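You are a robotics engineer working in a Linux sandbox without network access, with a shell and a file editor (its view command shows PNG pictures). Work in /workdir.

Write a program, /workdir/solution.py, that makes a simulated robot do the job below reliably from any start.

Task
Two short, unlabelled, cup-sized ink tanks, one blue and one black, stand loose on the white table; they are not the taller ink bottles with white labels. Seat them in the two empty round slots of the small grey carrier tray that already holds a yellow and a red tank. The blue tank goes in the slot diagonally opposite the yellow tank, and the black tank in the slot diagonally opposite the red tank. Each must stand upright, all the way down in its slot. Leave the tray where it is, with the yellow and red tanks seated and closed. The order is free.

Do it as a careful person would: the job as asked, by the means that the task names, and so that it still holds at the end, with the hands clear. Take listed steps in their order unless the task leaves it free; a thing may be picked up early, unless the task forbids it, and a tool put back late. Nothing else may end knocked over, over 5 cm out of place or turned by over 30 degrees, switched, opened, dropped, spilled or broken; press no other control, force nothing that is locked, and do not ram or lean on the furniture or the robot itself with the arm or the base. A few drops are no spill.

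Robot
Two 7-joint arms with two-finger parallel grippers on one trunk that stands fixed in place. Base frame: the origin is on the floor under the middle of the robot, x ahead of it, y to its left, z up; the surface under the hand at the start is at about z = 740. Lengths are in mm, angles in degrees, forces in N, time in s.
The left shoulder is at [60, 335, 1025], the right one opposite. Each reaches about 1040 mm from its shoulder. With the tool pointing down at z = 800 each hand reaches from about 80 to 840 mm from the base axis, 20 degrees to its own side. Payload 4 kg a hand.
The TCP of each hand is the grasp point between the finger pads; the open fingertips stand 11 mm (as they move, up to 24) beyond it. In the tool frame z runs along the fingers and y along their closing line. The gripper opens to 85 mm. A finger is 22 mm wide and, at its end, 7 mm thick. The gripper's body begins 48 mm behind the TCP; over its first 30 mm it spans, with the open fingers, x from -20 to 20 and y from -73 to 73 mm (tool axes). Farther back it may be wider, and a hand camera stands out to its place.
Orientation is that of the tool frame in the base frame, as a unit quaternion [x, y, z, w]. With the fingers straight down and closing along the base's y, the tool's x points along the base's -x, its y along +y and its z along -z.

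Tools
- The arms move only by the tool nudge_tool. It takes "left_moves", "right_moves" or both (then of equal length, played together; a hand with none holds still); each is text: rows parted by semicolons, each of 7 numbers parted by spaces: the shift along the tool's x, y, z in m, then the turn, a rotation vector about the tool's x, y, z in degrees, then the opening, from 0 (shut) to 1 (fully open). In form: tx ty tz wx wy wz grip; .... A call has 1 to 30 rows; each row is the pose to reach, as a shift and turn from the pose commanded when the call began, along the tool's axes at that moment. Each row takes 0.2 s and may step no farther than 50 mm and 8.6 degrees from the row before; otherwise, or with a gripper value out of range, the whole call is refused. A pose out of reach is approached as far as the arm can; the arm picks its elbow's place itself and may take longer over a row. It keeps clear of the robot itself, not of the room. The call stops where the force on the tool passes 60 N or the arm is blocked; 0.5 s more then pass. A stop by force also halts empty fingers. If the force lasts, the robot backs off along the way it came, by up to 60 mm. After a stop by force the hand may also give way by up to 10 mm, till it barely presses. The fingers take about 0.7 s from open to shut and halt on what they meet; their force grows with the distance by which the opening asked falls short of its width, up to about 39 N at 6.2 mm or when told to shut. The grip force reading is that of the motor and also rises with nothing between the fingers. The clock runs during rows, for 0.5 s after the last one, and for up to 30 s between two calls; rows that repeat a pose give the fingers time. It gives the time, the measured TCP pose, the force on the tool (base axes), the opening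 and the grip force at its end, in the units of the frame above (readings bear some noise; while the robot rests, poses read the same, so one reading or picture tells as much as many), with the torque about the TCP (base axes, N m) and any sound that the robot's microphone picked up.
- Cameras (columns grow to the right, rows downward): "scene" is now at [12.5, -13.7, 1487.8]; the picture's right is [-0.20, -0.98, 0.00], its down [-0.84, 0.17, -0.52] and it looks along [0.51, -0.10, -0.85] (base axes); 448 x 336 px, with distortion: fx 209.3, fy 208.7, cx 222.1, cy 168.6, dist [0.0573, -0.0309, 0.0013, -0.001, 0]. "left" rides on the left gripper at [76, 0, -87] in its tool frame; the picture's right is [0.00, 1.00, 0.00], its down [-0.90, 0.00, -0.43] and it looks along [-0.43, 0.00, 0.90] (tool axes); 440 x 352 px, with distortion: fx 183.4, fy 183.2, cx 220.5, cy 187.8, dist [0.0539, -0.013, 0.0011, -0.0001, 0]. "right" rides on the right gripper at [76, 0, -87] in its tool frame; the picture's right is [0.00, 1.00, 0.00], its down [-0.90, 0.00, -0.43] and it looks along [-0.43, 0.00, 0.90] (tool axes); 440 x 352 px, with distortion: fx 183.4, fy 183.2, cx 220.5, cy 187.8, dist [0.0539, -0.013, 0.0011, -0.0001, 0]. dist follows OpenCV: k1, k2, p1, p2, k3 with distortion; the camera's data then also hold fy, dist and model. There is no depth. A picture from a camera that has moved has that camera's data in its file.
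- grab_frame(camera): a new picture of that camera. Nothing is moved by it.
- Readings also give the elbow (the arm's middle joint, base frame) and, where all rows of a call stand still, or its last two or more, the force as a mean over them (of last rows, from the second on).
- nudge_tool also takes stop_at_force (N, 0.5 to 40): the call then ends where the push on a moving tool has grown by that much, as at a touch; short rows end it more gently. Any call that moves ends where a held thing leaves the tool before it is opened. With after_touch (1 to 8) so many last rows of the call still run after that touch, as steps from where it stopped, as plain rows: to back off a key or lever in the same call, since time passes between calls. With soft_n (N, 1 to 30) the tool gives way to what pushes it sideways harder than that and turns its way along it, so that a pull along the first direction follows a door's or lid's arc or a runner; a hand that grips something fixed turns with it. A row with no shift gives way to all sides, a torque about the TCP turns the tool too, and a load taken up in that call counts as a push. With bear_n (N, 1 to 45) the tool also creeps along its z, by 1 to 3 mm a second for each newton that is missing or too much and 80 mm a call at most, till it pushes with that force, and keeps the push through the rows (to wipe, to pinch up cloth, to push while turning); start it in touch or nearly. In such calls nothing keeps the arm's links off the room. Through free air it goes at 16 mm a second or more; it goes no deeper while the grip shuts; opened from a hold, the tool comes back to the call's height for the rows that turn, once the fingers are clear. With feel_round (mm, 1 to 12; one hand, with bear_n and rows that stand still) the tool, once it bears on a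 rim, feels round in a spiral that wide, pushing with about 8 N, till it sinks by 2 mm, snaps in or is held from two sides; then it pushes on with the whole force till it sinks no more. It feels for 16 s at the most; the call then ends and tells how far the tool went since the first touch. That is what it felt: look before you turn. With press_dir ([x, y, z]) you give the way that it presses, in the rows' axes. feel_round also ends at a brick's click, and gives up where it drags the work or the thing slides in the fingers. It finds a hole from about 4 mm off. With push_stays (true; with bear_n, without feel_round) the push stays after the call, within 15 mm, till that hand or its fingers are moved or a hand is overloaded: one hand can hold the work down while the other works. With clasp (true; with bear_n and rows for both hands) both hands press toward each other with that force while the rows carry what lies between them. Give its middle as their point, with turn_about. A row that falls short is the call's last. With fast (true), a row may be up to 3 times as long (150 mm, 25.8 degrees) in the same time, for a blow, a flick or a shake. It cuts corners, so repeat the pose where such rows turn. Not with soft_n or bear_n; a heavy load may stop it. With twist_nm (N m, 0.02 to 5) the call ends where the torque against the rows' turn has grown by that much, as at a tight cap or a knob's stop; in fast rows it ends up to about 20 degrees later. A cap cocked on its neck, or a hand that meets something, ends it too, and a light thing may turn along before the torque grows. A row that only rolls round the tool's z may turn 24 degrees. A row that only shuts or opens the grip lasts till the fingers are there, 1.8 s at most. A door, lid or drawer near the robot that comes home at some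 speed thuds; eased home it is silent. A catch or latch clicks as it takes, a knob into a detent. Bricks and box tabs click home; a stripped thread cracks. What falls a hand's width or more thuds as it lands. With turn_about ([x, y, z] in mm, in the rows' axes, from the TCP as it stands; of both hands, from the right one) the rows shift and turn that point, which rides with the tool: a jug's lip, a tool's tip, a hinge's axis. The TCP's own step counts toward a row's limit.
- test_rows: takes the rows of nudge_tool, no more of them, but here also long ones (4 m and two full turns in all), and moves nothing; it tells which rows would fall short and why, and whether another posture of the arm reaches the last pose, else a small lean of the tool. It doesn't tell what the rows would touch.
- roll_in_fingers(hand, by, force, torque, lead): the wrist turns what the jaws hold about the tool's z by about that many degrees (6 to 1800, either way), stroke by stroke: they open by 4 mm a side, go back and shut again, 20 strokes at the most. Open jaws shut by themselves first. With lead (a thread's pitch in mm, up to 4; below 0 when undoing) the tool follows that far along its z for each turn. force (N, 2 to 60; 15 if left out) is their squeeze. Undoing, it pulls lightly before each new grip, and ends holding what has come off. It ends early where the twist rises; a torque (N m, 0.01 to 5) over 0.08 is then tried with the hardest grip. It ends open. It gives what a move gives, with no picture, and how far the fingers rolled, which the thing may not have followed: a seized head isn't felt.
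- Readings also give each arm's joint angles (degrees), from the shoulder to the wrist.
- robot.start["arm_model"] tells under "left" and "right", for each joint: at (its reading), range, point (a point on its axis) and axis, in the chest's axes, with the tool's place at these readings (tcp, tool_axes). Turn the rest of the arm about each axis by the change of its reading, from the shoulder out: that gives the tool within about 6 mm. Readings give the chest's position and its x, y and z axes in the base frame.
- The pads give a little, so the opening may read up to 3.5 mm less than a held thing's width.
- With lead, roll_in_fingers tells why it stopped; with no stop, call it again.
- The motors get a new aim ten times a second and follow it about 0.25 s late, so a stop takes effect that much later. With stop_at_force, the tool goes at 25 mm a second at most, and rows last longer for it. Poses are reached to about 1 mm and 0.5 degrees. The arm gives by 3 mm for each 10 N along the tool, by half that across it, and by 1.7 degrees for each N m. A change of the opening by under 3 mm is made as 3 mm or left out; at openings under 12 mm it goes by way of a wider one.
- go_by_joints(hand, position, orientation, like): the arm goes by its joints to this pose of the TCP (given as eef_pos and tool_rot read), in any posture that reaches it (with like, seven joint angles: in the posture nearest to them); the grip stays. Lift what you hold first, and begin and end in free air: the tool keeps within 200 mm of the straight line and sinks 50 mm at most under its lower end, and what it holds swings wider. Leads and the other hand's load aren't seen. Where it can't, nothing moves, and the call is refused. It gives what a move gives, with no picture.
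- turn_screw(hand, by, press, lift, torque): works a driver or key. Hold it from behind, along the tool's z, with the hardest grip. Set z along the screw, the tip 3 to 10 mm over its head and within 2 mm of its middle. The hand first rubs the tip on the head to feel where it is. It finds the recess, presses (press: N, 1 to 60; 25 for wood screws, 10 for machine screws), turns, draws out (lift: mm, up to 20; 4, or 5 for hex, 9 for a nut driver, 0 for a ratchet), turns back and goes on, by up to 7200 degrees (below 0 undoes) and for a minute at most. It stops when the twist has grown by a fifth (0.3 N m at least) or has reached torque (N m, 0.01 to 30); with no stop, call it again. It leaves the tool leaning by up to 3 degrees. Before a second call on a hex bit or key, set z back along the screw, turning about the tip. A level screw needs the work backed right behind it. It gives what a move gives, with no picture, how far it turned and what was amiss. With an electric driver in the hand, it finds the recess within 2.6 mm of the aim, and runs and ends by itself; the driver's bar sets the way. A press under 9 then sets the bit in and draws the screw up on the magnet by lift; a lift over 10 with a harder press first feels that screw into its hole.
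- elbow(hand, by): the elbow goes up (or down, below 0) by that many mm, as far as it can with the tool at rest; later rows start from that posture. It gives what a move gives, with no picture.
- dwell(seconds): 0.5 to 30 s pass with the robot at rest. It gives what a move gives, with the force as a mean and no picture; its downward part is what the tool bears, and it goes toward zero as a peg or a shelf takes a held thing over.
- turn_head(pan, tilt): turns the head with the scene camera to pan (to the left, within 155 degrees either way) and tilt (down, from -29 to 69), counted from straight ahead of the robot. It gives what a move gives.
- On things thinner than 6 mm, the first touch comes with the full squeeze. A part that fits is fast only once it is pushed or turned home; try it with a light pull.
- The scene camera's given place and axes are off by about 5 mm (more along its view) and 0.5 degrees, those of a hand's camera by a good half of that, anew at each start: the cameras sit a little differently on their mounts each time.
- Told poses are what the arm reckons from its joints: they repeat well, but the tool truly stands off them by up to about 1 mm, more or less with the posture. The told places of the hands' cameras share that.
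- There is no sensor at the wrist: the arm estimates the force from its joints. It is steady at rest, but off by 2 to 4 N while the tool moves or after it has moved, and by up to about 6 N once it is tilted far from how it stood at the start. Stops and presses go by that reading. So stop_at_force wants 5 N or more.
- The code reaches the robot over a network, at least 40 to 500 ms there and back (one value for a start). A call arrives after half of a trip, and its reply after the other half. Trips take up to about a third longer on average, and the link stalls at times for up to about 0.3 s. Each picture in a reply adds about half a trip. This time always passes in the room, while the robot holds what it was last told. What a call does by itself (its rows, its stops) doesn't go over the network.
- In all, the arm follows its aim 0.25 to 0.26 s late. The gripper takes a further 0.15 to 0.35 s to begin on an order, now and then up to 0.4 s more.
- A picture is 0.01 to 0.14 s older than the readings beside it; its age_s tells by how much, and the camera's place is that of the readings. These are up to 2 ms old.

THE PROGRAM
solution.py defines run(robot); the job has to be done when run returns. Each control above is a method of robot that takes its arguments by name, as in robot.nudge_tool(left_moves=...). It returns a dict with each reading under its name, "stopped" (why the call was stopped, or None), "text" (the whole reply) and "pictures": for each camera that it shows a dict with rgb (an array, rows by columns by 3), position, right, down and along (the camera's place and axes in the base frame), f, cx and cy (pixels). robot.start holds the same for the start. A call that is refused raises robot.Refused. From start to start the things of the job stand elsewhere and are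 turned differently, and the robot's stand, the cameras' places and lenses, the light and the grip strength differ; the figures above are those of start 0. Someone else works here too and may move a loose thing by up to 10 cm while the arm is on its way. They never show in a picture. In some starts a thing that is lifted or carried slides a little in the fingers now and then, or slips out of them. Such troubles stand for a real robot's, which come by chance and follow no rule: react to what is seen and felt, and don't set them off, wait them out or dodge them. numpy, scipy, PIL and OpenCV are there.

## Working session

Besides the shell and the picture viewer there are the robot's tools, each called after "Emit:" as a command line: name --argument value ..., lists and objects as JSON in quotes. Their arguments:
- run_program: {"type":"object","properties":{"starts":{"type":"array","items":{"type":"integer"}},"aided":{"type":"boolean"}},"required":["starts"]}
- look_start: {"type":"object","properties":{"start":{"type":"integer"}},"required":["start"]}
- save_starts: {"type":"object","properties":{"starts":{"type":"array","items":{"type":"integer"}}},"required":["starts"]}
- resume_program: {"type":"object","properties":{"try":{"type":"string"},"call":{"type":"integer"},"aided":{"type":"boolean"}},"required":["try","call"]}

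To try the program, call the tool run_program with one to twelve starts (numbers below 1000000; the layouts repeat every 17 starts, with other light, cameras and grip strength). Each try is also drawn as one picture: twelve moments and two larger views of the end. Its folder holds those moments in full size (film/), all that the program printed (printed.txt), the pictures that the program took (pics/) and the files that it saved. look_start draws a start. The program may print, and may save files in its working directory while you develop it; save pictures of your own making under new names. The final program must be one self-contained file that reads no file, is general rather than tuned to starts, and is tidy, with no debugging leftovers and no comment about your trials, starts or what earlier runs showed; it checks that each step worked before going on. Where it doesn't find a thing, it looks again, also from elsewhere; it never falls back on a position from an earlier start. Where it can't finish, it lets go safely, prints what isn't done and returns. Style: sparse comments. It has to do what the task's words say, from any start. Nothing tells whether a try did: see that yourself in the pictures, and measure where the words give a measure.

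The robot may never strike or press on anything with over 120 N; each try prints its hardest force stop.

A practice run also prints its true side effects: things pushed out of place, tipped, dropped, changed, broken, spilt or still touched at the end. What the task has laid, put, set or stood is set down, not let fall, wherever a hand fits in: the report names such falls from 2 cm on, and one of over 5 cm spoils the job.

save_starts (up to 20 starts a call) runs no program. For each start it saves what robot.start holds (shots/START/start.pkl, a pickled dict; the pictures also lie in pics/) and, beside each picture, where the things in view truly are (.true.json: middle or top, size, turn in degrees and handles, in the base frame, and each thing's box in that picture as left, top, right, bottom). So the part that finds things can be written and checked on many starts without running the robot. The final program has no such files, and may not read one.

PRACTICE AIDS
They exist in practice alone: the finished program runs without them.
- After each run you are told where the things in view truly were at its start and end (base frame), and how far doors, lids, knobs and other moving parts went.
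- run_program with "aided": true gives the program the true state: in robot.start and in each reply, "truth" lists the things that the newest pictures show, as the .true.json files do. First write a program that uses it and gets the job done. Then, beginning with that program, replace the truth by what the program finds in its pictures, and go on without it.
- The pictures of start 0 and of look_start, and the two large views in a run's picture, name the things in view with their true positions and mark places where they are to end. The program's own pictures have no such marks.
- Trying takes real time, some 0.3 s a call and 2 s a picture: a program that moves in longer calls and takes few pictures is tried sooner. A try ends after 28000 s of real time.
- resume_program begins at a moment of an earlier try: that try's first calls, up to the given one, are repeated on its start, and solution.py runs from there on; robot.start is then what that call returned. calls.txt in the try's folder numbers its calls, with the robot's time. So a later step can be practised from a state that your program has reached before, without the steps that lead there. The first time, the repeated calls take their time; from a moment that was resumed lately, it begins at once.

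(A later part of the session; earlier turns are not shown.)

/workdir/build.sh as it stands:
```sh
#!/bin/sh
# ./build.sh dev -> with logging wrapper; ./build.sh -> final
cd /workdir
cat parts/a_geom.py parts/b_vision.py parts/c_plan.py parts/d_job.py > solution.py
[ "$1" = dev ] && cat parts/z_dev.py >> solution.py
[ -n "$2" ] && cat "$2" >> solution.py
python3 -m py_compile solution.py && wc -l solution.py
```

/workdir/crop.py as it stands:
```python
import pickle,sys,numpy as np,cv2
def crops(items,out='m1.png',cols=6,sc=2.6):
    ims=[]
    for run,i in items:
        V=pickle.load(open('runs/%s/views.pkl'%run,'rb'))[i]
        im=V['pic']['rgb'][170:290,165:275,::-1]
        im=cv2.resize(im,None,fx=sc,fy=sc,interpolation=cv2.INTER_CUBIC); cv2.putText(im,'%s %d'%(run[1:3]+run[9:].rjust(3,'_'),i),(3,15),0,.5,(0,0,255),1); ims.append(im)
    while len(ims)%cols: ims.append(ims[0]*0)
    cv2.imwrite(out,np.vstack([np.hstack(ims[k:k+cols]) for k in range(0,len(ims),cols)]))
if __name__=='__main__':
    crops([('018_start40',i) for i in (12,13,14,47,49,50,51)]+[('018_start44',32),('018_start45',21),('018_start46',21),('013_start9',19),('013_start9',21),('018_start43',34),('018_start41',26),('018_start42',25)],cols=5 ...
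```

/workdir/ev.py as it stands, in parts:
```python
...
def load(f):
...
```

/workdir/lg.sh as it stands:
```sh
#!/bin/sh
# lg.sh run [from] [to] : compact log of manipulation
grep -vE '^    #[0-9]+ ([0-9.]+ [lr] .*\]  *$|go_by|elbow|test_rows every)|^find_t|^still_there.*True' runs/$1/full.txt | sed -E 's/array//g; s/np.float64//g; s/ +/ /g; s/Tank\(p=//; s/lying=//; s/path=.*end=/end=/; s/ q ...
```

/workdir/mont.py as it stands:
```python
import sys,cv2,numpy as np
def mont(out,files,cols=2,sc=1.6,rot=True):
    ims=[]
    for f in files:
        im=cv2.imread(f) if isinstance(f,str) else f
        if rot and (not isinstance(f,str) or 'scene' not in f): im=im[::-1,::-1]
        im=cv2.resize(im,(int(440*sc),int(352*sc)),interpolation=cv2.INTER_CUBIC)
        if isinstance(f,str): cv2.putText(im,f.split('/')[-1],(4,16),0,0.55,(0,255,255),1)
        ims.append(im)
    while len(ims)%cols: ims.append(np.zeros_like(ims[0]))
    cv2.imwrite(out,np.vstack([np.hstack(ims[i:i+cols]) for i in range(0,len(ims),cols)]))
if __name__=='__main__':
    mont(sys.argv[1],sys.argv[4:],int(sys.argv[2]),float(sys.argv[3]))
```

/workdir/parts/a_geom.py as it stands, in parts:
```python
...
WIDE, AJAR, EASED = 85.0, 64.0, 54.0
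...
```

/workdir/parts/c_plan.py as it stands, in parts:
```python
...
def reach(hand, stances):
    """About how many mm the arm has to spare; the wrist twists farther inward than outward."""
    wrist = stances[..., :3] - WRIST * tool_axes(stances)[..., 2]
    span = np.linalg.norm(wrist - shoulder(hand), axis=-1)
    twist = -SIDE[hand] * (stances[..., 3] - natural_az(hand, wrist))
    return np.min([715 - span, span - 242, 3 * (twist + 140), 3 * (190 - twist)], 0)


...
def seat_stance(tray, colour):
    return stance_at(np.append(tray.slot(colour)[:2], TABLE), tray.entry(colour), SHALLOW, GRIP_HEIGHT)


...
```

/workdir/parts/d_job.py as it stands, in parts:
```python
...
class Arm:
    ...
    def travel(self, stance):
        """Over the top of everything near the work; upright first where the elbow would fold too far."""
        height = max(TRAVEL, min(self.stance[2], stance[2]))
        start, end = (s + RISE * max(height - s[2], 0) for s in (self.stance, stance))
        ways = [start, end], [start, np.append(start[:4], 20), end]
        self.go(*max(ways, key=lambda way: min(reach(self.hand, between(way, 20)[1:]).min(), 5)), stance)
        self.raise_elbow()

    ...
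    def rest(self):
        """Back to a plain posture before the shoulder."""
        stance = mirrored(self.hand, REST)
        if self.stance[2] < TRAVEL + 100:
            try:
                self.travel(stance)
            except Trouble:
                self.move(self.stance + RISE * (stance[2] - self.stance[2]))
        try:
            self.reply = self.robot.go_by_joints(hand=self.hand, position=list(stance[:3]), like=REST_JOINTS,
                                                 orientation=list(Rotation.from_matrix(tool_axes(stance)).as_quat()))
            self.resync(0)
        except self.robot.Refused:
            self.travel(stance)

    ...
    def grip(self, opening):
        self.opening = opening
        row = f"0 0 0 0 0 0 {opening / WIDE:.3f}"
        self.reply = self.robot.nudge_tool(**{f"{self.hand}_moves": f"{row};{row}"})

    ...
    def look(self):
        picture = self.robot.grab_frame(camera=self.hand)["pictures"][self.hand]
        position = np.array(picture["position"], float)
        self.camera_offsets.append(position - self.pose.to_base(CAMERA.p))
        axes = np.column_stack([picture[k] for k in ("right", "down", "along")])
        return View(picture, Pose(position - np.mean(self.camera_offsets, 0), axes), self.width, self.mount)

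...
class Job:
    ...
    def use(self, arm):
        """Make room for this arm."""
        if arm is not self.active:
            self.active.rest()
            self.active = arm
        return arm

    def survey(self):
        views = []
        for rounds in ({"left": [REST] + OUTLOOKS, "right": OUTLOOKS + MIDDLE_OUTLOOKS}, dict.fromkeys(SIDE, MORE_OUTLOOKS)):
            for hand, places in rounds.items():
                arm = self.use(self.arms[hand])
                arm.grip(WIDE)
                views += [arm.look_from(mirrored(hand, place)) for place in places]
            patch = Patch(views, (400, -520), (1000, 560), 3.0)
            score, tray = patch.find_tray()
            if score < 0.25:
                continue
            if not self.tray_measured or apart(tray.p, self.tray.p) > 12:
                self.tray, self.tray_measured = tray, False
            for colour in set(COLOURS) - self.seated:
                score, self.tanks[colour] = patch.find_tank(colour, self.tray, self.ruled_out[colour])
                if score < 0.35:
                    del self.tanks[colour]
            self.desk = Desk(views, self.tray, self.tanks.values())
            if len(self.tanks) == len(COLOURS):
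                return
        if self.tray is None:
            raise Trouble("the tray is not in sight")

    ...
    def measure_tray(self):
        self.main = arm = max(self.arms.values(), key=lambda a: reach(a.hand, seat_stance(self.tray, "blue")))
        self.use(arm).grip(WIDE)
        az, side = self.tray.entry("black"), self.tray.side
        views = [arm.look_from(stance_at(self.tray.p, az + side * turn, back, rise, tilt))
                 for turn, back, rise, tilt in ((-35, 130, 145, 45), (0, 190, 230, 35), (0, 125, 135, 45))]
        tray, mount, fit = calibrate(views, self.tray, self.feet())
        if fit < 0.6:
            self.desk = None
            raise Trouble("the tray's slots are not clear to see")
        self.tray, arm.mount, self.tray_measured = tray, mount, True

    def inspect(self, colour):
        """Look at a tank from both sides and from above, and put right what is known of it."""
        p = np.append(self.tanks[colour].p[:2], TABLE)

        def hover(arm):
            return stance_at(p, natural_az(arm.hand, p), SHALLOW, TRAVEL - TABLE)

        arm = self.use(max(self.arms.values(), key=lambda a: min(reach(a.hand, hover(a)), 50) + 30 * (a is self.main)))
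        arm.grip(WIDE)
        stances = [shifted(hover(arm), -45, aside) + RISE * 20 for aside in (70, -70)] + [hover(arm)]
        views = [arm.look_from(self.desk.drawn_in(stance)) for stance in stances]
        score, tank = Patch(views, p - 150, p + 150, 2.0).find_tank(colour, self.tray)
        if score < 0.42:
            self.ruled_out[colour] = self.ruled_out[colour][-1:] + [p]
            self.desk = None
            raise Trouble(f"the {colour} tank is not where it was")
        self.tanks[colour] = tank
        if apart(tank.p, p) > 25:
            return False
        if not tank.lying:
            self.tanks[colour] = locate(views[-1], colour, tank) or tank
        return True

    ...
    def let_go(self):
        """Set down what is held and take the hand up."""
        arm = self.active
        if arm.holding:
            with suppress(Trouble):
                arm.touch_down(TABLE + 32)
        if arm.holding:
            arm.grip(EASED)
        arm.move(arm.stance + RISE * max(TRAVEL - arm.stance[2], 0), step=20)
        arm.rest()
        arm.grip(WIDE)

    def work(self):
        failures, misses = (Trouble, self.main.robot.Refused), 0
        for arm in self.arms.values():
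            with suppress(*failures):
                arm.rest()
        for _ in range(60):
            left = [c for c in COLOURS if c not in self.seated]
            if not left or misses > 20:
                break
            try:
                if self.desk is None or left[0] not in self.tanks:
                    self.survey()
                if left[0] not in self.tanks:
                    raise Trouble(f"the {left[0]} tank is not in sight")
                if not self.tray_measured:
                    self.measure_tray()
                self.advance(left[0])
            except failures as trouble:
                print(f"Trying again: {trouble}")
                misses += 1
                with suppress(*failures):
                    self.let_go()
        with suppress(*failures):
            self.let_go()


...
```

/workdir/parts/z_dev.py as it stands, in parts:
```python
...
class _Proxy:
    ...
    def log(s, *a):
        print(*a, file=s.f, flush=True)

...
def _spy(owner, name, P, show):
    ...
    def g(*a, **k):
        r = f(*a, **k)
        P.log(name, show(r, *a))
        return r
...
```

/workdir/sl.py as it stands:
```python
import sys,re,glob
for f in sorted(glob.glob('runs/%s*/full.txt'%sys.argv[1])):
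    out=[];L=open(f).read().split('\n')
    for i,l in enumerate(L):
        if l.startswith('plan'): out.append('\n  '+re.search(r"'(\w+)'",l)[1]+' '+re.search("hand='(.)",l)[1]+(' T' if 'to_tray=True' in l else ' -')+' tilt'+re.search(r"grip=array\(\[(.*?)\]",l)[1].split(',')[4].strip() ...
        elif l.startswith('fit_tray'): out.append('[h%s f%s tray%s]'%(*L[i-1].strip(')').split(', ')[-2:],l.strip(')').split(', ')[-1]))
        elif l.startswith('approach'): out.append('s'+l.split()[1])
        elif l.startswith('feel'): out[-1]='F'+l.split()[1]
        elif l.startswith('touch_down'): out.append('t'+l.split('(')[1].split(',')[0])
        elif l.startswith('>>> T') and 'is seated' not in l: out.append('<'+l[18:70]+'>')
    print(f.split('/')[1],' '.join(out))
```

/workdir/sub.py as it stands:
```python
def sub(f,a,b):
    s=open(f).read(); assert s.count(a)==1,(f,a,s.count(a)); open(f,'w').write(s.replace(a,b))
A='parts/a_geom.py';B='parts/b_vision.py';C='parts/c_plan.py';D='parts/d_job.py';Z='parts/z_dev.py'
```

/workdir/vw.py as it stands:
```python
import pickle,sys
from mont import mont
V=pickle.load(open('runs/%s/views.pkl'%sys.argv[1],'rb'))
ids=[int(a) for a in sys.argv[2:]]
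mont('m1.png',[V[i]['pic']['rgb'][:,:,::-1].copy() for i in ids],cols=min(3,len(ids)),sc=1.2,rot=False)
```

View /workdir/m1.png

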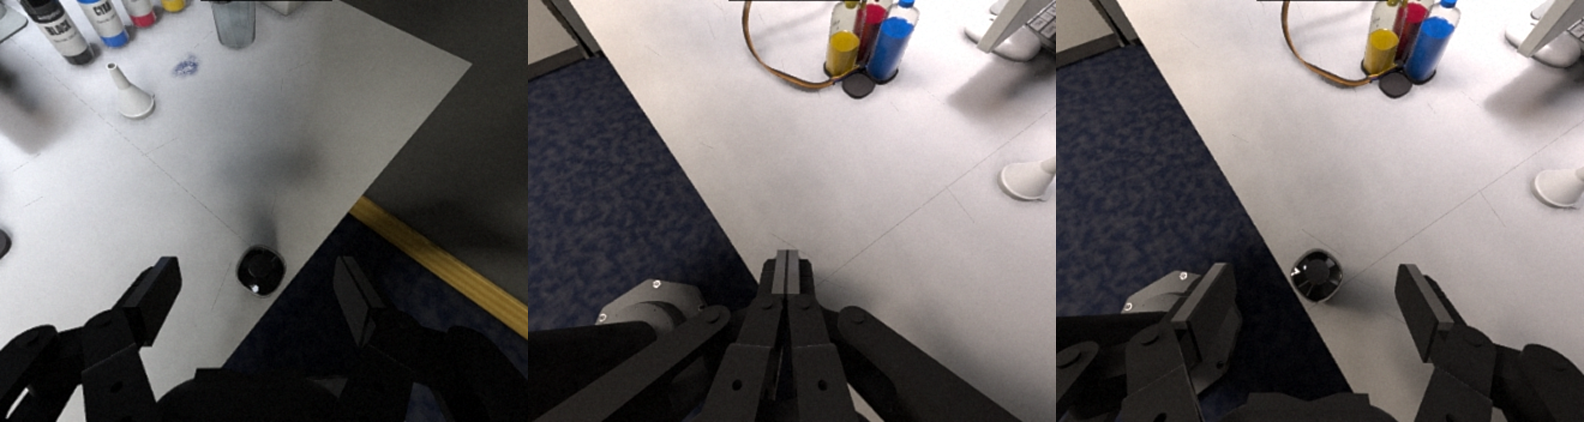

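```bash
cd /workdir && cat > /tmp/p5.py <<'EOF'
import sys; sys.path.insert(0,'/workdir')
from sub import *
sub(D, '''        self.travel(stance)
        return self.look()
''', '''        self.travel(stance)
        if self.opening < WIDE:
            self.grip(WIDE)
        return self.look()
''')
sub(D, '''                arm.grip(WIDE)
                views +=''', '''                views +=''')
sub(D, '''        self.main = arm = max(self.arms.values(), key=lambda a: reach(a.hand, seat_stance(self.tray, "blue")))
        self.use(arm).grip(WIDE)
''', '''        self.main = max(self.arms.values(), key=lambda a: reach(a.hand, seat_stance(self.tray, "blue")))
        arm = self.use(self.main)
''')
sub(D, '''        arm.grip(WIDE)
        stances = [''', '''        stances = [''')
sub(D, '''        arm.rest()
        arm.grip(WIDE)
''', '''        arm.rest()
''')
sub(D, '''        failures, misses = (Trouble, self.main.robot.Refused), 0
''', '''        failures, misses = (Trouble, ValueError, self.main.robot.Refused), 0
''')
EOF
python3 /tmp/p5.py; cat > doubt.py <<'EOF'

_feel = Job.feel
def _f(self, arm, colour, back, top):
    P = self.main.robot; v = _feel(self, arm, colour, back, top)
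    self.nf = getattr(self, 'nf', 0) + 1
    if self.nf == {750: 5, 800: 4, 850: 4 + int(self.tray.p[1] > -25)}[50 * round(self.tray.p[0] / 50)]: v += 1.4; P.log('forced doubt')
    return v
Job.feel = _f
EOF
./build.sh dev doubt.py
```

```text
1215 solution.py
```

Emit:
run_program --starts '[40,45,41,42]' --aided true

```text
start 40: the program ran to its end; ended at 567 s after 306 calls; force stops 0; side effects: none; picture: runs/021_start40/film.png
truly, at the start (base frame, mm): sealed cyan ink tank middle [682.0, 395.0, 782.0], turned 177.0 degrees; cyan tank seat top [873.0, 28.0, 743.0], turned -90.0 degrees; sealed black ink tank middle [757.0, -26.0, 782.0], turned -139.0 degrees; black tank seat top [828.0, 28.0, 743.0], turned -90.0 degrees; funnel middle [875.0, -215.0, 769.0], turned -70.0 degrees; yellow tank stopper middle [828.0, 72.0, 825.0], turned -90.0 degrees
truly, at the end (base frame, mm): sealed cyan ink tank middle [873.0, 28.0, 785.0], turned 163.0 degrees; sealed black ink tank middle [828.0, 28.0, 785.0], turned -98.0 degrees; black tank seat top [828.0, 28.0, 743.0], turned -90.0 degrees
truly, parts that move: mouse button slides from 0 (shut) to 1 (open) mm: -0 at the start, -0 to -0 on the way, -0 at the end; computer power button slides from 0 (shut) to 2 (open) mm: -0 at the start, -0 to -0 on the way, -0 at the end; control panel turns from 0 (shut) to 72 (open) degrees: 57 at the start, 57 to 57 on the way, 57 at the end; output tray slides from 0 (shut) to 160 (open) mm: 160 at the start, 160 to 160 on the way, 160 at the end; scan key slides from 0 (shut) to 1 (open) mm: -0 at the start, -0 to -0 on the way, -0 at the end; start key slides from 0 (shut) to 1 (open) mm: -0 at the start, -0 to -0 on the way, -0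 at the end; stop key slides from 0 (shut) to 1 (open) mm: -0 at the start, -0 to -0 on the way, -0 at the end; ink key slides from 0 (shut) to 1 (open) mm: -0 at the start, -0 to -0 on the way, -0 at the end
148s Trying again: the blue tank slipped, or the hand was stopped
218s Trying again: the blue tank slipped, or the hand was stopped
418s Trying again: the black tank may not stand all the way down
462s Trying again: the black tank slipped, or the hand was stopped
566s The blue tank is seated.
566s The black tank is seated.

start 45: the program ran to its end; ended at 1795 s after 955 calls; force stops 0; side effects: none; picture: runs/021_start45/film.png
truly, at the start (base frame, mm): sealed cyan ink tank middle [623.0, 115.0, 782.0], turned 17.0 degrees; cyan tank seat top [872.0, -72.0, 743.0], turned -90.0 degrees; sealed black ink tank middle [630.0, -277.0, 782.0], turned -90.0 degrees; black tank seat top [827.0, -72.0, 743.0], turned -90.0 degrees; ink tube middle [876.0, 98.0, 821.0]
truly, at the end (base frame, mm): sealed cyan ink tank middle [875.0, -72.0, 785.0], turned 11.0 degrees; cyan tank seat top [875.0, -72.0, 743.0], turned -89.0 degrees; sealed black ink tank middle [828.0, -73.0, 787.0], turned -35.0 degrees; black tank seat top [830.0, -72.0, 743.0], turned -89.0 degrees
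truly, parts that move: spray bottle trigger turns from 0 (shut) to 20 (open) degrees: -0 at the start, -0 to -0 on the way, -0 at the end; mouse button slides from 0 (shut) to 1 (open) mm: -0 at the start, -0 to -0 on the way, -0 at the end; computer power button slides from 0 (shut) to 2 (open) mm: -0 at the start, -0 to -0 on the way, -0 at the end; control panel turns from 0 (shut) to 72 (open) degrees: 57 at the start, 57 to 57 on the way, 57 at the end; output tray slides from 0 (shut) to 160 (open) mm: 160 at the start, 160 to 160 on the way, 160 at the end; escape key slides from 0 (shut) to 2 (open) mm: -0 at the start, -0 to -0 on the way, -0 at the end; start key slides from 0 (shut) to 1 (open) mm: -0 at the start, -0 to -0 on the way, -0 at the end; feed key slides from 0 (shut) to 1 (open) mm: -0 at the start, -0 to -0 on the way, -0 at the end
234s Trying again: the blue tank may not stand all the way down
376s Trying again: the blue tank has shifted in the fingers
432s Trying again: the blue tank has shifted in the fingers
630s Trying again: the black tank may not stand all the way down
788s Trying again: the black tank may not stand all the way down
896s Trying again: the black tank has shifted in the fingers
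1045s Trying again: the black tank did not go down in its slot
1091s Trying again: no grip fits the black tank
1144s Trying again: the tray's slots are not clear to see
1197s Trying again: the tray's slots are not clear to see
1252s Trying again: the tray's slots are not clear to see
1305s Trying again: the tray's slots are not clear to see
1362s Trying again: the tray's slots are not clear to see
1415s Trying again: the tray's slots are not clear to see
1468s Trying again: the tray's slots are not clear to see
1520s Trying again: the tray's slots are not clear to see
1573s Trying again: the tray's slots are not clear to see
1623s Trying again: the tray's slots are not clear to see
1679s Trying again: the tray's slots are not clear to see
1732s Trying again: the tray's slots are not clear to see
1785s Trying again: the tray's slots are not clear to see
1794s The blue tank is seated.
1794s Not done: the black tank is not seated.

start 41: the program ran to its end; ended at 1007 s after 544 calls; force stops 0; side effects: none; picture: runs/021_start41/film.png
truly, at the start (base frame, mm): sealed cyan ink tank middle [667.0, 258.0, 782.0], turned -1.0 degrees; cyan tank seat top [823.0, 28.0, 743.0], turned -90.0 degrees; sealed black ink tank middle [538.0, -141.0, 782.0], turned 31.0 degrees; black tank seat top [778.0, 28.0, 743.0], turned -90.0 degrees
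truly, at the end (base frame, mm): sealed cyan ink tank middle [925.0, -13.0, 759.0], turned -26.0 degrees; cyan tank seat top [825.0, 50.0, 743.0], turned -86.0 degrees; sealed black ink tank middle [654.0, 88.0, 782.0], turned 78.0 degrees; black tank seat top [781.0, 47.0, 743.0], turned -86.0 degrees
truly, parts that move: control panel turns from 0 (shut) to 72 (open) degrees: 57 at the start, 57 to 57 on the way, 57 at the end; computer power button slides from 0 (shut) to 2 (open) mm: -0 at the start, -0 to -0 on the way, -0 at the end; mouse button slides from 0 (shut) to 1 (open) mm: -0 at the start, -0 to -0 on the way, -0 at the end; output tray slides from 0 (shut) to 160 (open) mm: 160 at the start, 160 to 160 on the way, 160 at the end; start key slides from 0 (shut) to 1 (open) mm: -0 at the start, -0 to -0 on the way, -0 at the end; stop key slides from 0 (shut) to 1 (open) mm: -0 at the start, -0 to -0 on the way, -0 at the end; feed key slides from 0 (shut) to 1 (open) mm: -0 at the start, -0 to -0 on the way, -0 at the end; ink key slides from 0 (shut) to 1 (open) mm: -0 at the start, -0 to -0 on the way, -0 at the end
219s Trying again: the blue tank may not stand all the way down
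312s Trying again: the blue tank slipped, or the hand was stopped
479s Trying again: the blue tank did not go down in its slot
544s Trying again: the right hand stopped short: out of reach
570s Trying again: the right hand stopped short: out of reach
593s Trying again: the right hand stopped short: stopped in row 7 (right hand): the arm was blocked (hand on something outside); the commanded pose is now the measured one
615s Trying again: the right hand stopped short: stopped in row 7 (right hand): the arm was blocked (hand on something outside); the commanded pose is now the measured one
638s Trying again: the right hand stopped short: stopped in row 8 (right hand): the arm was blocked (hand on something outside); the commanded pose is now the measured one
662s Trying again: the right hand stopped short: stopped in row 8 (right hand): the arm was blocked (hand on something outside); the commanded pose is now the measured one
690s Trying again: the blue tank has been moved
718s Trying again: the blue tank has been moved
744s Trying again: the blue tank has been moved
772s Trying again: the blue tank has been moved
799s Trying again: the blue tank has been moved
827s Trying again: the blue tank has been moved
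856s Trying again: the blue tank has been moved
884s Trying again: the blue tank has been moved
910s Trying again: the blue tank has been moved
938s Trying again: the blue tank has been moved
966s Trying again: the blue tank has been moved
994s Trying again: the blue tank has been moved
1006s Not done: the blue tank is not seated.
1006s Not done: the black tank is not seated.

start 42: the program ran to its end; ended at 495 s after 289 calls; force stops 0; side effects: none; picture: runs/021_start42/film.png
truly, at the start (base frame, mm): sealed cyan ink tank middle [474.0, 114.0, 782.0], turned -33.0 degrees; cyan tank seat top [772.0, -72.0, 743.0], turned -90.0 degrees; sealed black ink tank middle [649.0, -351.0, 782.0], turned 146.0 degrees; black tank seat top [727.0, -72.0, 743.0], turned -90.0 degrees; yellow tank stopper middle [727.0, -28.0, 825.0], turned -90.0 degrees; air filter middle [739.0, -38.0, 830.0], turned -90.0 degrees; funnel middle [775.0, -315.0, 769.0], turned -70.0 degrees; ink tube middle [776.0, 98.0, 821.0]; yellow ink tank middle [727.0, -28.0, 782.0], turned -90.0 degrees; magenta tank stopper middle [773.0, -28.0, 825.0], turned -90.0 degrees; ink tank holder middle [750.0, -50.0, 746.0], turned -90.0 degrees; magenta ink tank middle [773.0, -28.0, 782.0], turned -90.0 degrees
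truly, at the end (base frame, mm): sealed cyan ink tank middle [774.0, -71.0, 785.0], turned 6.0 degrees; cyan tank seat top [773.0, -72.0, 743.0], turned -90.0 degrees; sealed black ink tank middle [728.0, -72.0, 785.0], turned -71.0 degrees; black tank seat top [728.0, -72.0, 743.0], turned -90.0 degrees; spray bottle trigger middle [755.0, 587.0, 965.0], turned to -0.0 degrees (shut 0.0, open 20.0); spray bottle middle [755.0, 550.0, 875.0], turned -90.0 degrees; index card middle [650.0, 650.0, 740.0], turned -5.0 degrees; waste ink beaker middle [770.0, -515.0, 778.0], turned -90.0 degrees; funnel middle [775.0, -315.0, 769.0], turned -70.0 degrees
truly, parts that move: spray bottle trigger turns from 0 (shut) to 20 (open) degrees: -0 at the start, -0 to -0 on the way, -0 at the end; control panel turns from 0 (shut) to 72 (open) degrees: 57 at the start, 57 to 57 on the way, 57 at the end; output tray slides from 0 (shut) to 160 (open) mm: 160 at the start, 160 to 160 on the way, 160 at the end; computer power button slides from 0 (shut) to 2 (open) mm: -0 at the start, -0 to -0 on the way, -0 at the end; mouse button slides from 0 (shut) to 1 (open) mm: -0 at the start, -0 to -0 on the way, -0 at the end; escape key slides from 0 (shut) to 2 (open) mm: -0 at the start, -0 to -0 on the way, -0 at the end; number one key slides from 0 (shut) to 2 (open) mm: -0 at the start, -0 to -0 on the way, -0 at the end
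230s Trying again: the black tank slipped, or the hand was stopped
347s Trying again: the black tank may not stand all the way down
394s Trying again: the black tank slipped, or the hand was stopped
484s The blue tank is seated.
484s The black tank is seated.
```

```bash
cd /workdir; sed -i "s/^    _spy(None, 'fit_tank', P, lambda r, \*a: (\(.*\)))$/    _spy(None, 'fit_tank', P, lambda r, *a: (\1) if len(a) > 3 else None)/; s/        P.log(name, show(r, \*a))/        if show(r, *a) is not None: P.log(name, show(r, *a))/" parts/z_dev.py; python3 sl.py 021_start4[15] | cut -c1-260 | head -34; ./lg.sh 021_start41 1 2000 | grep -v '^fit_tank' | awk '/forced/{f=1} f' | head -90
```

```text
021_start41 
  blue r T tilt45. t792.5 [h18.41 f0.82 tray1.0] s0.3 t795.6 F-0.7 F-0.6 
  black r T tilt45. t792.5 [h18.25 f0.88 tray1.0] s0.2 t795.6 F-0.9 F1.0 <the blue tank may not stand all the way down> 
  black r - tilt45. t788.5 
  blue r T tilt45. <the blue tank slipped, or the hand was stopped> t823.1 
  blue r T tilt45. t789.4 
  blue r T tilt45. t791.9 [h18.43 f0.84 tray1.0] s1.4 t808.0 t808.0 t807.8 t808.0 t807.9 t807.8 t807.9 t807.7 <the blue tank did not go down in its slot> t807.9 
  blue r T tilt45. <the right hand stopped short: out of reach> 
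  blue r T tilt45. <the right hand stopped short: out of reach> 
  blue r T tilt45. <the right hand stopped short: stopped in row 7 (righ> 
  blue r T tilt45. <the right hand stopped short: stopped in row 7 (righ> 
  blue r T tilt45. <the right hand stopped short: stopped in row 8 (righ> 
  blue r T tilt45. <the right hand stopped short: stopped in row 8 (righ> 
  blue r T tilt45. <the blue tank has been moved> 
  blue r T tilt45. <the blue tank has been moved> 
  blue r T tilt45. <the blue tank has been moved> 
  blue r T tilt45. <the blue tank has been moved> 
  blue r T tilt45. <the blue tank has been moved> 
  blue r T tilt45. <the blue tank has been moved> 
  blue r T tilt45. <the blue tank has been moved> 
  blue r T tilt45. <the blue tank has been moved> 
  blue r T tilt45. <the blue tank has been moved> 
  blue r T tilt45. <the blue tank has been moved> 
  blue r T tilt45. <the blue tank has been moved> 
  blue r T tilt45. <the blue tank has been moved>
021_start45 
  blue r T tilt45. t792.6 [h18.41 f0.78 tray1.0] s0.4 t796.1 F0.9 F1.9 
  black r T tilt45. t793.3 [h18.17 f0.8 tray1.0] s0.0 t796.6 F0.8 F3.0 <the blue tank may not stand all the way down> 
  black r - tilt45. t789.0 
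  blue r T tilt45. t788.9 
  blue r T tilt45. t792.5 [h18.68 f0.7 tray1.0] <the blue tank has shifted in the fingers> t792.5 
  blue r T tilt45. t792.1 [h18.37 f0.74 tray1.0] <the blue tank has shifted in the fingers> t791.8 
  blue r T tilt45. t791.3 [h18.65 f0.69 tray1.0] s1.7 t794.8 F1.1 F1.5 
  black r T tilt45. t792.4 [h18.39 f0.62 tray1.0] s1.1 t796.6 F1.1 F1.4 F2.2 <the black tank may not stand all the way down> 
forced doubt
feel 1.0
>>> Trying again: the blue tank may not stand all the way down
 #126 pic 24 blue 823 28 785 6 0 black 778 28 785 86 0
locate black 779.3 27.9 740.  yaw=-23.503994035186004 False half=19.555406176726937
plan black Planhand=right grip=767.4 16.4 792.  44.  45.  end=640.6 78.4 792.  35.5 45.  to_tray=False
locate black 779.5 27.7 740.  yaw=-39.17242364058687 False half=19.886980256675965
locate black 779.4 28.3 740.  yaw=-10.558918472944434 False half=19.34719661466651
 #150 283.7 r 23 641.4 78.6 788.5 F  2.2 -2.1 2.  w 41.6 e  357 -170 1276 TOUCH 23
touch_down 788.5 expected 791.8
 #155 pic 29 blue 823 28 785 6 0 black 654 88 782 78 0
locate blue 825.5 28.5 740.  yaw=9.16167139084007 False half=20.244548006675476
plan blue Planhand=right grip=814.2 16.5 792.  46.7 45.  end=757.6 -50.3 792.  50.  45.  to_tray=True
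locate blue 825.2 29.5 740.  yaw=3.8040621086121433 False half=20.370571380293445
locate blue 825.8 30.7 740.  yaw=6.768551098497056 False half=21.456200816118056
>>> Trying again: the blue tank slipped or the hand was stopped
 #169 313.8 r 26 814.3 16.8 822.8 F  2.2 -2.5 3.  w 40.0 e  437 -286 1207 TOUCH 6
 #171 317.1 r 26 814.7 17.1 823.1 F  2.4 -0.9 4.  w 40.0 e  437 -285 1206 TOUCH 7
touch_down 823.1 expected 772
 #178 pic 34 blue 822 28 786 3 4 black 654 88 782 78 0
locate blue 824.4 30.7 740.  yaw=5.086365545573273 False half=20.29022669090921
plan blue Planhand=right grip=813.8 18.  792.  50.1 45.  end=757.6 -50.3 792.  50.  45.  to_tray=True
locate blue 823.1 31.6 740.  yaw=5.966285310994891 False half=20.89068941962066
locate blue 824.4 34.1 740.  yaw=0.5807064136240001 False half=21.921547028974125
 #201 372.7 r 22 758.6 -49.7 789.4 F  3.4 -1.2 2.6 w 41.9 e  423 -312 1237 TOUCH 22
touch_down 789.4 expected 792.3
 #206 pic 39 blue 764 -43 782 2 0 black 654 88 782 78 0
locate blue 766.1 -43.1 740.  yaw=-6.895127066823193 False half=20.07305051294009
plan blue Planhand=right grip=753.1 -53.3 792.  38.1 45.  end=757.6 -50.3 792.  50.  45.  to_tray=True
locate blue 765.9 -42.3 740.  yaw=1.1245603183950834 False half=20.052350461807713
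locate blue 764.5 -43.3 740.  yaw=-5.455158542113708 False half=18.624622931450872
 #222 407.3 r 23 758.1 -50.1 791.9 F  2.6 -0.8 3.  w 41.6 e  423 -317 1237 TOUCH 21
touch_down 791.9 expected 792
 #223 pic 44 blue 769 -38 782 13 0 black 654 88 782 78 0
fit_tray 799.1 50.3 740.9 -0.7 1
 #226 pic 45 blue 784 -17 782 11 1 black 654 88 782 78 0
approach 1.4
 #231 418.1 r 14 811.5 14.7 807.7 F  2. -2.2 3.4 w 41.9 e  427 -235 1208 TOUCH 5
 #233 421.4 r 15 811.3 14.9 808.  F  1.6 -1.6 3.4 w 41.9 e  426 -234 1209 TOUCH 7
touch_down 808 expected 795.2
 #236 426.4 r 13 807.7 10. 808.  F  2.4 -1.6 3.5 w 41.6 e  426 -239 1212 TOUCH 9
 #238 429.5 r 10 807.6 10.4 808.  F  1.8 -1. 3.4 w 41.6 e  426 -241 1212 TOUCH 6
touch_down 808 expected 805.3
 #241 434.6 r 13 811.9 14.4 807.9 F  2.2 -1.4 3.7 w 41.6 e  427 -234 1208 TOUCH 10
 #243 437.7 r 10 811.8 14.9 807.8 F  2.3 -2. 3.4 w 41.6 e  427 -236 1208 TOUCH 6
touch_down 807.8 expected 805.3
 #246 442.8 r 13 812.4 15.3 808.  F  2.1 -1.8 3.2 w 41.6 e  427 -235 1207 TOUCH 10
 #248 446.0 r 10 812.8 15.5 808.  F  3.9 -3.3 3.8 w 41.6 e  428 -237 1207 TOUCH 6
touch_down 808 expected 805.3
 #251 451.1 r 13 810.4 13.9 807.8 F  2.6 -1.2 3.1 w 41.6 e  427 -238 1208 TOUCH 10
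 #253 454.2 r 10 809.8 13.3 807.9 F  0.8 -1.5 3.3 w 41.6 e  428 -241 1209 TOUCH 6
touch_down 807.9 expected 805.3
 #256 459.5 r 13 810.1 16.1 808.  F  2.2 -1.3 2.7 w 41.6 e  428 -241 1208 TOUCH 11
 #258 462.8 r 10 809.9 16.2 807.8 F  2. -1.9 2.9 w 41.6 e  428 -240 1208 TOUCH 7
touch_down 807.8 expected 805.3
 #261 467.9 r 13 813.2 13.3 808.1 F  1.8 -2.5 3.1 w 41.6 e  429 -241 1207 TOUCH 10
 #263 471.1 r 10 813.4 13.6 807.9 F  1.9 -0.4 4.5 w 41.6 e  430 -244 1206 TOUCH 6
touch_down 807.9 expected 805.3
 #266 476.1 r 13 811.1 14.7 807.8 F  2.5 -2.5 3.6 w 41.6 e  428 -241 1208 TOUCH 10
 #268 479.3 r 10 811.3 14.9 807.7 F  1.7 -1.7 3.8 w 41.6 e  430 -245 1207 TOUCH 6
touch_down 807.7 expected 805.3
>>> Trying again: the blue tank did not go down in its slot
 #269 481.1 r 25 811.3 14.9 807.7 F  1.8 -1. 2.3 w 41.6 e  430 -245 1207 TOUCH 6
 #271 484.3 r 26 811.7 14.6 807.9 F  1.3 -2.5 2.5 w 41.6 e  430 -245 1206 TOUCH 7
touch_down 807.9 expected 772
 #280 pic 46 blue 925 -13 759 -26 91 black 654 88 782 78 0
calibrate 802.2 70.1 740.9 3.2  2.9 -0.2 -1.3 -0.1 0.2 -0.1 1
locate blue 900.9 -37.2 740.  yaw=-23.93433861231115 False half=18.014564977575745
plan blue Planhand=right grip=884.4 -36.8 792.  -1.4 45.  end=765.1 -32.3 792.  53.2 45.  to_tray=True
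>>> Trying again: the right hand stopped short: out of reach
 #305 545.7 r 3 848.6 -44.5 867.2 F -8.4 1.1 5.3 w 84.0 e  372 -121 1214 stopped in row 3 right hand: the arm was blocked hand on something outsi stop
 #306 550.6 r 21  428. -438.8 1007.3 F  0.8 -0.2 1.2 w 84.8 e  50 -331 1445 stops so far: 1
 #307 551.8 r 3  419.6 -430.1 1009.4 F  1.3 -0.2 1.4 w 84.8 e  37 -324 1445 stops so far: 1
 #309 559.5 r 22 821.6 7.9 896.5 F  1.6 -0.7 3.1 w 84.8 e  351 -145 1266 stops so far: 1
 #311 562.0 r 8  821.5 -123.7 895.1 F  0.8 -1.7 2.4 w 84.8 e  371 -265 1300 stops so far: 1
 #313 564.3 r 7 822. -42.7 875.7 F  3.2 -2.1 0.4 w 84.8 e  369 -190 1274 stops so far: 1
locate blue 905.  -32.1 740.  yaw=-25.950234519758055 False half=18.428052900468824
plan blue Planhand=right grip=888.5 -33.3 792.  4.  45.  end=765.1 -32.3 792.  53.2 45.  to_tray=True
 #316 568.6 r 7 878.6 -34.4 875.7 F -29.4 -6.9 4.7 w 86.7 e  358 -81 1186 stops so far: 1
 #317 569.8 r 3 883.1 -23.8 881.5 F -40.2 -2.8 9.3 w 86.7 e  364 -84 1181 stops so far: 1
>>> Trying again: the right hand stopped short: out of reach
 #318 571.0 r 3 883.3 -23.7 881.7 F -39.1 -2.1 9.1 w 86.7 e  364 -84 1181 stops so far: 1
 #319 576.1 r 22  455.2 -453.5 1023.2 F  2.2 -0.1 2.3 w 84.8 e  82 -332 1445 stops so far: 1
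 #320 577.3 r 3  456.1 -453.4 1009.2 F  1.1 -0.9 1.9 w 84.8 e  91 -331 1445 stops so far: 1
 #322 583.9 r 22 821.9 11.4 895.8 F  1.7 -0.6 2.8 w 84.8 e  349 -139 1263 stops so far: 1
 #324 586.4 r 8  822.2 -120.4 896.7 F  1.8 -2. 2.3 w 84.8 e  370 -259 1300 stops so far: 1
 #326 588.7 r 7 822.1 -39.1 875.5 F  1.6 -2. 2.8 w 84.8 e  367 -184 1273 stops so far: 1
locate blue 904.8 -31.2 740.  yaw=-26.375234202971043 False half=18.36040068827426
plan blue Planhand=right grip=888.3 -32.3 792.  3.6 45.  end=765.1 -32.3 792.  53.2 45.  to_tray=True
 #329 593.1 r 7 844.5 -40.3 870.7 F -0.5 2.4 2.6 w 85.6 e  350 -70 1184 stopped in row 7 right hand: the arm was blocked hand on something outsi stops
```

```bash
cd /workdir && grep -A16 '#222' runs/021_start41/full.txt | cut -c1-150; python3 - <<'EOF'
from crop import *
import pickle,cv2
V=pickle.load(open('runs/021_start41/views.pkl','rb'))
ims=[cv2.resize(V[i]['pic']['rgb'][90:320,120:320,::-1],None,fx=3,fy=3,interpolation=cv2.INTER_CUBIC) for i in (44,45)]
cv2.imwrite('m1.png',np.hstack(ims))
EOF
```

```text
    #222 407.3 r 23 [758.1 -50.1 791.9] F [ 2.6 -0.8  3. ] w 41.6 q [  3  60 -16  80 -68  17 106] e [ 423 -317 1237] stopped in row 21 (right hand): t
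touch_down (791.9, 'expected', 792.0)
    #223 pic 44 [('blue', [769.0, -38.0, 782.0], 13.0, 0), ('black', [654.0, 88.0, 782.0], 78.0, 0)]
fit_tank ('blue', array([768.4, -37.6, 740. ]), 28, 18.43, 0.84)
fit_tray (array([799.1,  50.3, 740.9]), np.float64(-0.7), 1.0)
    #224 409.1 r 3 [757.1 -49.7 807.5] F [ 3.3 -1.6  2.1] w 41.6 q [  4  58 -13  80 -67  19 102] e [ 415 -309 1250]  
    #225 410.6 r 4 [773.3 -29.8 807.8] F [ 2.  -1.2  1. ] w 41.9 q [  8  59  -9  75 -64  21  96] e [ 419 -284 1240]  
    #226 pic 45 [('blue', [784.0, -17.0, 782.0], 11.0, 1), ('black', [654.0, 88.0, 782.0], 78.0, 0)]
fit_tank ('blue', array([783.1, -18. , 756.5]), 6, 18.21, 1.0)
    #227 412.1 r 3 [773.8 -30.1 808.4] F [ 2.8 -2.   1.9] w 40.8 q [  8  59  -9  75 -64  21  96] e [ 418 -284 1240]  
    #228 413.5 r 4 [787.  -15.7 811.3] F [ 1.4 -3.8  4.4] w 40.8 q [ 11  60  -6  70 -62  24  90] e [ 419 -263 1233]  
    #229 415.0 r 4 [798.    0.3 808. ] F [ 2.1 -3.7  2.4] w 41.9 q [ 14  62  -3  66 -60  25  86] e [ 423 -247 1221]  
    #230 416.4 r 4 [810.5  15.  809.3] F [ 2.5 -3.   1.9] w 41.9 q [ 16  64   0  62 -59  27  82] e [ 425 -231 1210]  
approach 1.4
    #231 418.1 r 14 [811.5  14.7 807.7] F [ 2.  -2.2  3.4] w 41.9 q [ 15  64  -2  62 -59  26  82] e [ 427 -235 1208] stopped in row 5 (right hand): th
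    #232 419.4 r 3 [811.3  14.7 810.7] F [ 1.  -1.4  1.2] w 41.9 q [ 15  64  -1  62 -59  27  82] e [ 426 -235 1210]  
    #233 421.4 r 15 [811.3  14.9 808. ] F [ 1.6 -1.6  3.4] w 41.9 q [ 16  64  -1  62 -59  26  82] e [ 426 -234 1209] stopped in row 7 (right hand): th
```

View /workdir/m1.png

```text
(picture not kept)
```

```bash
cd /workdir && ./lg.sh 021_start45 1 3000 | grep -vE '^fit_tank|^ #[0-9]+ [0-9.]+ r' | awk '/forced/{f=1} f' | sed -E 's/(yaw=-?[0-9]+)\.[0-9]+/\1/; s/(half=[0-9]+\.[0-9])[0-9]+/\1/; s/ False//' | head -118 | cut -c1-120
```

```text
forced doubt
feel 3.0
>>> Trying again: the blue tank may not stand all the way down
 #128 pic 24 blue 873 -72 785 7 0 black 829 -72 785 -89 0
locate black 831.2 -71.  740.  yaw=-43 half=19.7
plan black Planhand=right grip=819.7 -82.9 792.  46.1 45.  end=675.2 -27.4 792.  26.6 45.  to_tray=False
locate black 831.  -70.6 740.  yaw=-39 half=19.8
locate black 832.2 -68.1 740.  yaw=6 half=21.3
touch_down 789 expected 792.2
 #155 pic 29 blue 873 -72 785 7 0 black 684 -21 782 -109 0
locate blue 877.7 -70.8 740.  yaw=10 half=20.2
plan blue Planhand=right grip=866.7 -83.  792.  47.9 45.  end= 810.2 -150.1 792.  50.4 45.  to_tray=True
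locate blue 875.7 -69.3 740.  yaw=-40 half=20.9
locate blue 878.1 -68.3 740.  yaw=3 half=21.4
touch_down 788.9 expected 792.4
 #179 pic 34 blue 815 -141 782 10 0 black 684 -21 782 -109 0
locate blue  819.  -140.7 740.  yaw=3 half=20.1
plan blue Planhand=right grip= 808.2 -153.2 792.  48.9 45.  end= 810.2 -150.1 792.  50.4 45.  to_tray=True
locate blue  818.3 -138.8 740.  yaw=5 half=20.0
locate blue  818.8 -137.2 740.  yaw=7 half=21.2
touch_down 792.5 expected 792.4
 #196 pic 39 blue 817 -140 782 11 0 black 684 -21 782 -109 0
fit_tray 852.5 -49.5 740.4 0.2 1
>>> Trying again: the blue tank has shifted in the fingers
touch_down 792.5 expected 772
 #206 pic 40 blue 817 -141 782 11 0 black 684 -21 782 -109 0
locate blue  820.6 -140.5 740.  yaw=4 half=20.0
plan blue Planhand=right grip= 809.8 -153.  792.  49.2 45.  end= 810.2 -149.9 792.  50.2 45.  to_tray=True
locate blue  819.6 -139.4 740.  yaw=8 half=20.0
locate blue  820.1 -137.7 740.  yaw=6 half=21.1
touch_down 792.1 expected 792.1
 #225 pic 45 blue 818 -139 782 12 0 black 684 -21 782 -109 0
fit_tray 852.7 -49.2 740.4 0 1
>>> Trying again: the blue tank has shifted in the fingers
touch_down 791.8 expected 772
 #235 pic 46 blue 817 -139 782 12 0 black 684 -21 782 -109 0
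locate blue  821.1 -138.9 740.  yaw=6 half=19.9
plan blue Planhand=right grip= 810.8 -151.7 792.  51.2 45.  end= 809.9 -149.5 792.  50.  45.  to_tray=True
locate blue  819.8 -137.5 740.  yaw=6 half=19.9
locate blue  820.3 -136.3 740.  yaw=7 half=21.0
touch_down 791.3 expected 791.3
 #256 pic 51 blue 817 -139 782 11 0 black 684 -21 782 -109 0
fit_tray 852.5 -49.3 740.4 -0.1 1
 #259 pic 52 blue 835 -117 797 11 0 black 684 -21 782 -109 0
approach 1.7
touch_down 794.8 expected 794.6
touch_down 766.4 expected 766.3
feel 1.1
touch_down 852.8 expected 852.3
feel 1.5
 #280 pic 53 blue 873 -72 785 11 0 black 684 -21 782 -109 0
locate black 687.2 -20.4 740.  yaw=33 half=19.6
plan black Planhand=right grip=671.1 -17.1 792.  -11.7 45.  end= 758.2 -143.4 792.  44.9 45.  to_tray=True
locate black 686.3 -21.3 740.  yaw=21 half=19.5
locate black 685.4 -21.4 740.  yaw=0 half=18.6
touch_down 792.4 expected 792.2
 #307 pic 58 blue 873 -72 785 11 0 black 769 -133 782 -52 0
fit_tray 852.4 -48.8 740.4 0.3 1
 #310 pic 59 blue 873 -72 785 11 0 black 787 -113 796 -52 0
approach 1.1
touch_down 796.6 expected 795.7
touch_down 766.4 expected 766.3
feel 1.1
touch_down 852.7 expected 852.3
feel 1.4
touch_down 853.5 expected 852.3
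feel 2.2
>>> Trying again: the black tank may not stand all the way down
 #336 pic 60 blue 874 -72 785 11 0 black 829 -72 785 -52 2
locate black 834.1 -71.6 740.  yaw=44 half=19.6
plan black Planhand=right grip=822.3 -83.1 792.  44.2 45.  end= 758.6 -143.5 792.  45.3 45.  to_tray=True
locate black 831.4 -70.6 740.  yaw=-25 half=19.6
locate black 831.9 -70.6 740.  yaw=-29 half=19.7
touch_down 788.1 expected 791.9
 #363 pic 65 blue 874 -72 785 11 0 black 768 -133 782 -50 0
locate black  770.8 -132.8 740.  yaw=-0 half=19.6
plan black Planhand=right grip= 759.1 -144.4 792.  44.7 45.  end= 758.6 -143.5 792.  45.3 45.  to_tray=True
locate black  770.5 -132.5 740.  yaw=-5 half=19.7
locate black  769.6 -133.3 740.  yaw=26 half=19.1
touch_down 792 expected 791.8
 #384 pic 70 blue 874 -72 785 11 0 black 769 -130 782 -49 0
fit_tray 852.9 -49.4 740.4 0.5 1
 #387 pic 71 blue 874 -72 785 11 0 black 787 -114 797 -49 0
approach 0.0
touch_down 796.1 expected 795.3
touch_down 765.9 expected 766.3
feel 0.6
touch_down 852.7 expected 852.3
feel 1.4
touch_down 853.5 expected 852.3
feel 2.2
>>> Trying again: the black tank may not stand all the way down
 #412 pic 72 blue 874 -72 785 11 0 black 828 -72 785 -49 0
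locate black 832.1 -71.6 740.  yaw=-34 half=19.6
plan black Planhand=right grip=819.5 -82.3 792.  40.4 45.  end= 759.5 -144.5 792.  45.5 45.  to_tray=True
locate black 830.3 -70.7 740.  yaw=-18 half=19.8
locate black 831.3 -71.1 740.  yaw=-32 half=19.7
touch_down 788 expected 791.9
 #440 pic 77 blue 874 -72 785 11 0 black 769 -133 782 -44 0
locate black  771.3 -133.6 740.  yaw=-9 half=19.7
plan black Planhand=right grip= 758.  -143.3 792.  36.  45.  end= 759.5 -144.5 792.  45.5 45.  to_tray=True
locate black  771.  -133.2 740.  yaw=-4 half=19.6
locate black  773.4 -131.6 740.  yaw=-40 half=20.8
touch_down 791.7 expected 792.3
 #465 pic 82 blue 874 -72 785 11 0 black 767 -135 782 -35 0
fit_tray 852.8 -50.4 740.4 0.4 1
>>> Trying again: the black tank has shifted in the fingers
touch_down 791.8 expected 772
 #479 pic 83 blue 874 -72 785 11 0 black 767 -134 782 -35 0
locate black  770.5 -134.5 740.  yaw=-0 half=19.7
plan black Planhand=right grip= 758.7 -146.  792.  44.5 45.  end= 759.1 -145.3 792.  45.4 45.  to_tray=True
locate black  769.6 -133.7 740.  yaw=9 half=19.9
locate black  774.9 -128.2 740.  yaw=-12 half=18.8
touch_down 792.4 expected 792.5
 #498 pic 88 blue 874 -72 785 11 0 black 764 -140 782 -34 0
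fit_tray 853.8 -49.5 740.4 0.8 1
 #501 pic 89 blue 874 -72 785 11 0 black 783 -117 797 -35 0
approach 10.7
```

```bash
cd /workdir; grep -A12 '#269' runs/021_start41/full.txt | cut -c1-150; ls runs/021_start41/film | head -20; python3 vw.py 021_start41 46 47 48
```

```text
    #269 481.1 r 25 [811.3  14.9 807.7] F [ 1.8 -1.   2.3] w 41.6 q [ 14  64  -5  61 -54  25  79] e [ 430 -245 1207] stopped in row 6 (right hand): th
    #270 482.3 r 3 [810.3  14.8 810.8] F [ 2.1 -1.   1.8] w 41.6 q [ 14  64  -5  61 -54  26  79] e [ 429 -245 1209]  
    #271 484.3 r 26 [811.7  14.6 807.9] F [ 1.3 -2.5  2.5] w 41.6 q [ 14  64  -5  61 -53  26  79] e [ 430 -245 1206] stopped in row 7 (right hand): th
touch_down (807.9, 'expected', 772.0)
    #272 485.8 r 2 [810.8  14.5 807.9] F [ 1.8 -3.4  1.7] w 54.1 q [ 14  64  -5  61 -53  25  79] e [ 430 -245 1207]  
    #273 487.6 r 6 [811.3  14.6 875. ] F [ 1.9 -1.6  2.2] w 54.1 q [ 16  59   0  60 -50  31  71] e [ 407 -237 1243]  
    #274 492.7 r 22 [ 418.6 -429.6 1010. ] F [ 1.2 -0.2  1.8] w 54.1 q [ 12  -5  34 124 -10  38  29] e [  27 -344 1444]  
    #275 go_by_joints r [ 419.9 -430.5 1010.1] q [ 12  -5  34 124 -10  38  29]
    #276 498.2 r 20 [673.   28.8 885.6] F [ 1.7 -0.7  1.7] w 54.1 q [ 59  47  33  92  -1   6 -33] e [ 227  -69 1310]  
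    #277 elbow r [673.2  28.6 886.5] q [ 50  44  18  92  60  11 -88]
    #278 502.8 r 3 [670.4  28.9 885.8] F [ 2.5 -1.7  0.8] w 54.1 q [ 51  44  19  92  60  11 -89] e [ 250 -103 1323]  
    #279 504.2 r 2 [670.5  28.9 885.9] F [ 2.5 -1.6  0.8] w 84.8 q [ 51  44  19  92  60  11 -89] e [ 250 -103 1323]  
    #280 pic 46 [('blue', [925.0, -13.0, 759.0], -26.0, 91), ('black', [654.0, 88.0, 782.0], 78.0, 0)]
00_0s.png
01_38s.png
02_78s.png
03_114s.png
04_167s.png
05_236s.png
06_327s.png
07_452s.png
08_623s.png
09_735s.png
10_863s.png
11_1007s.png
```

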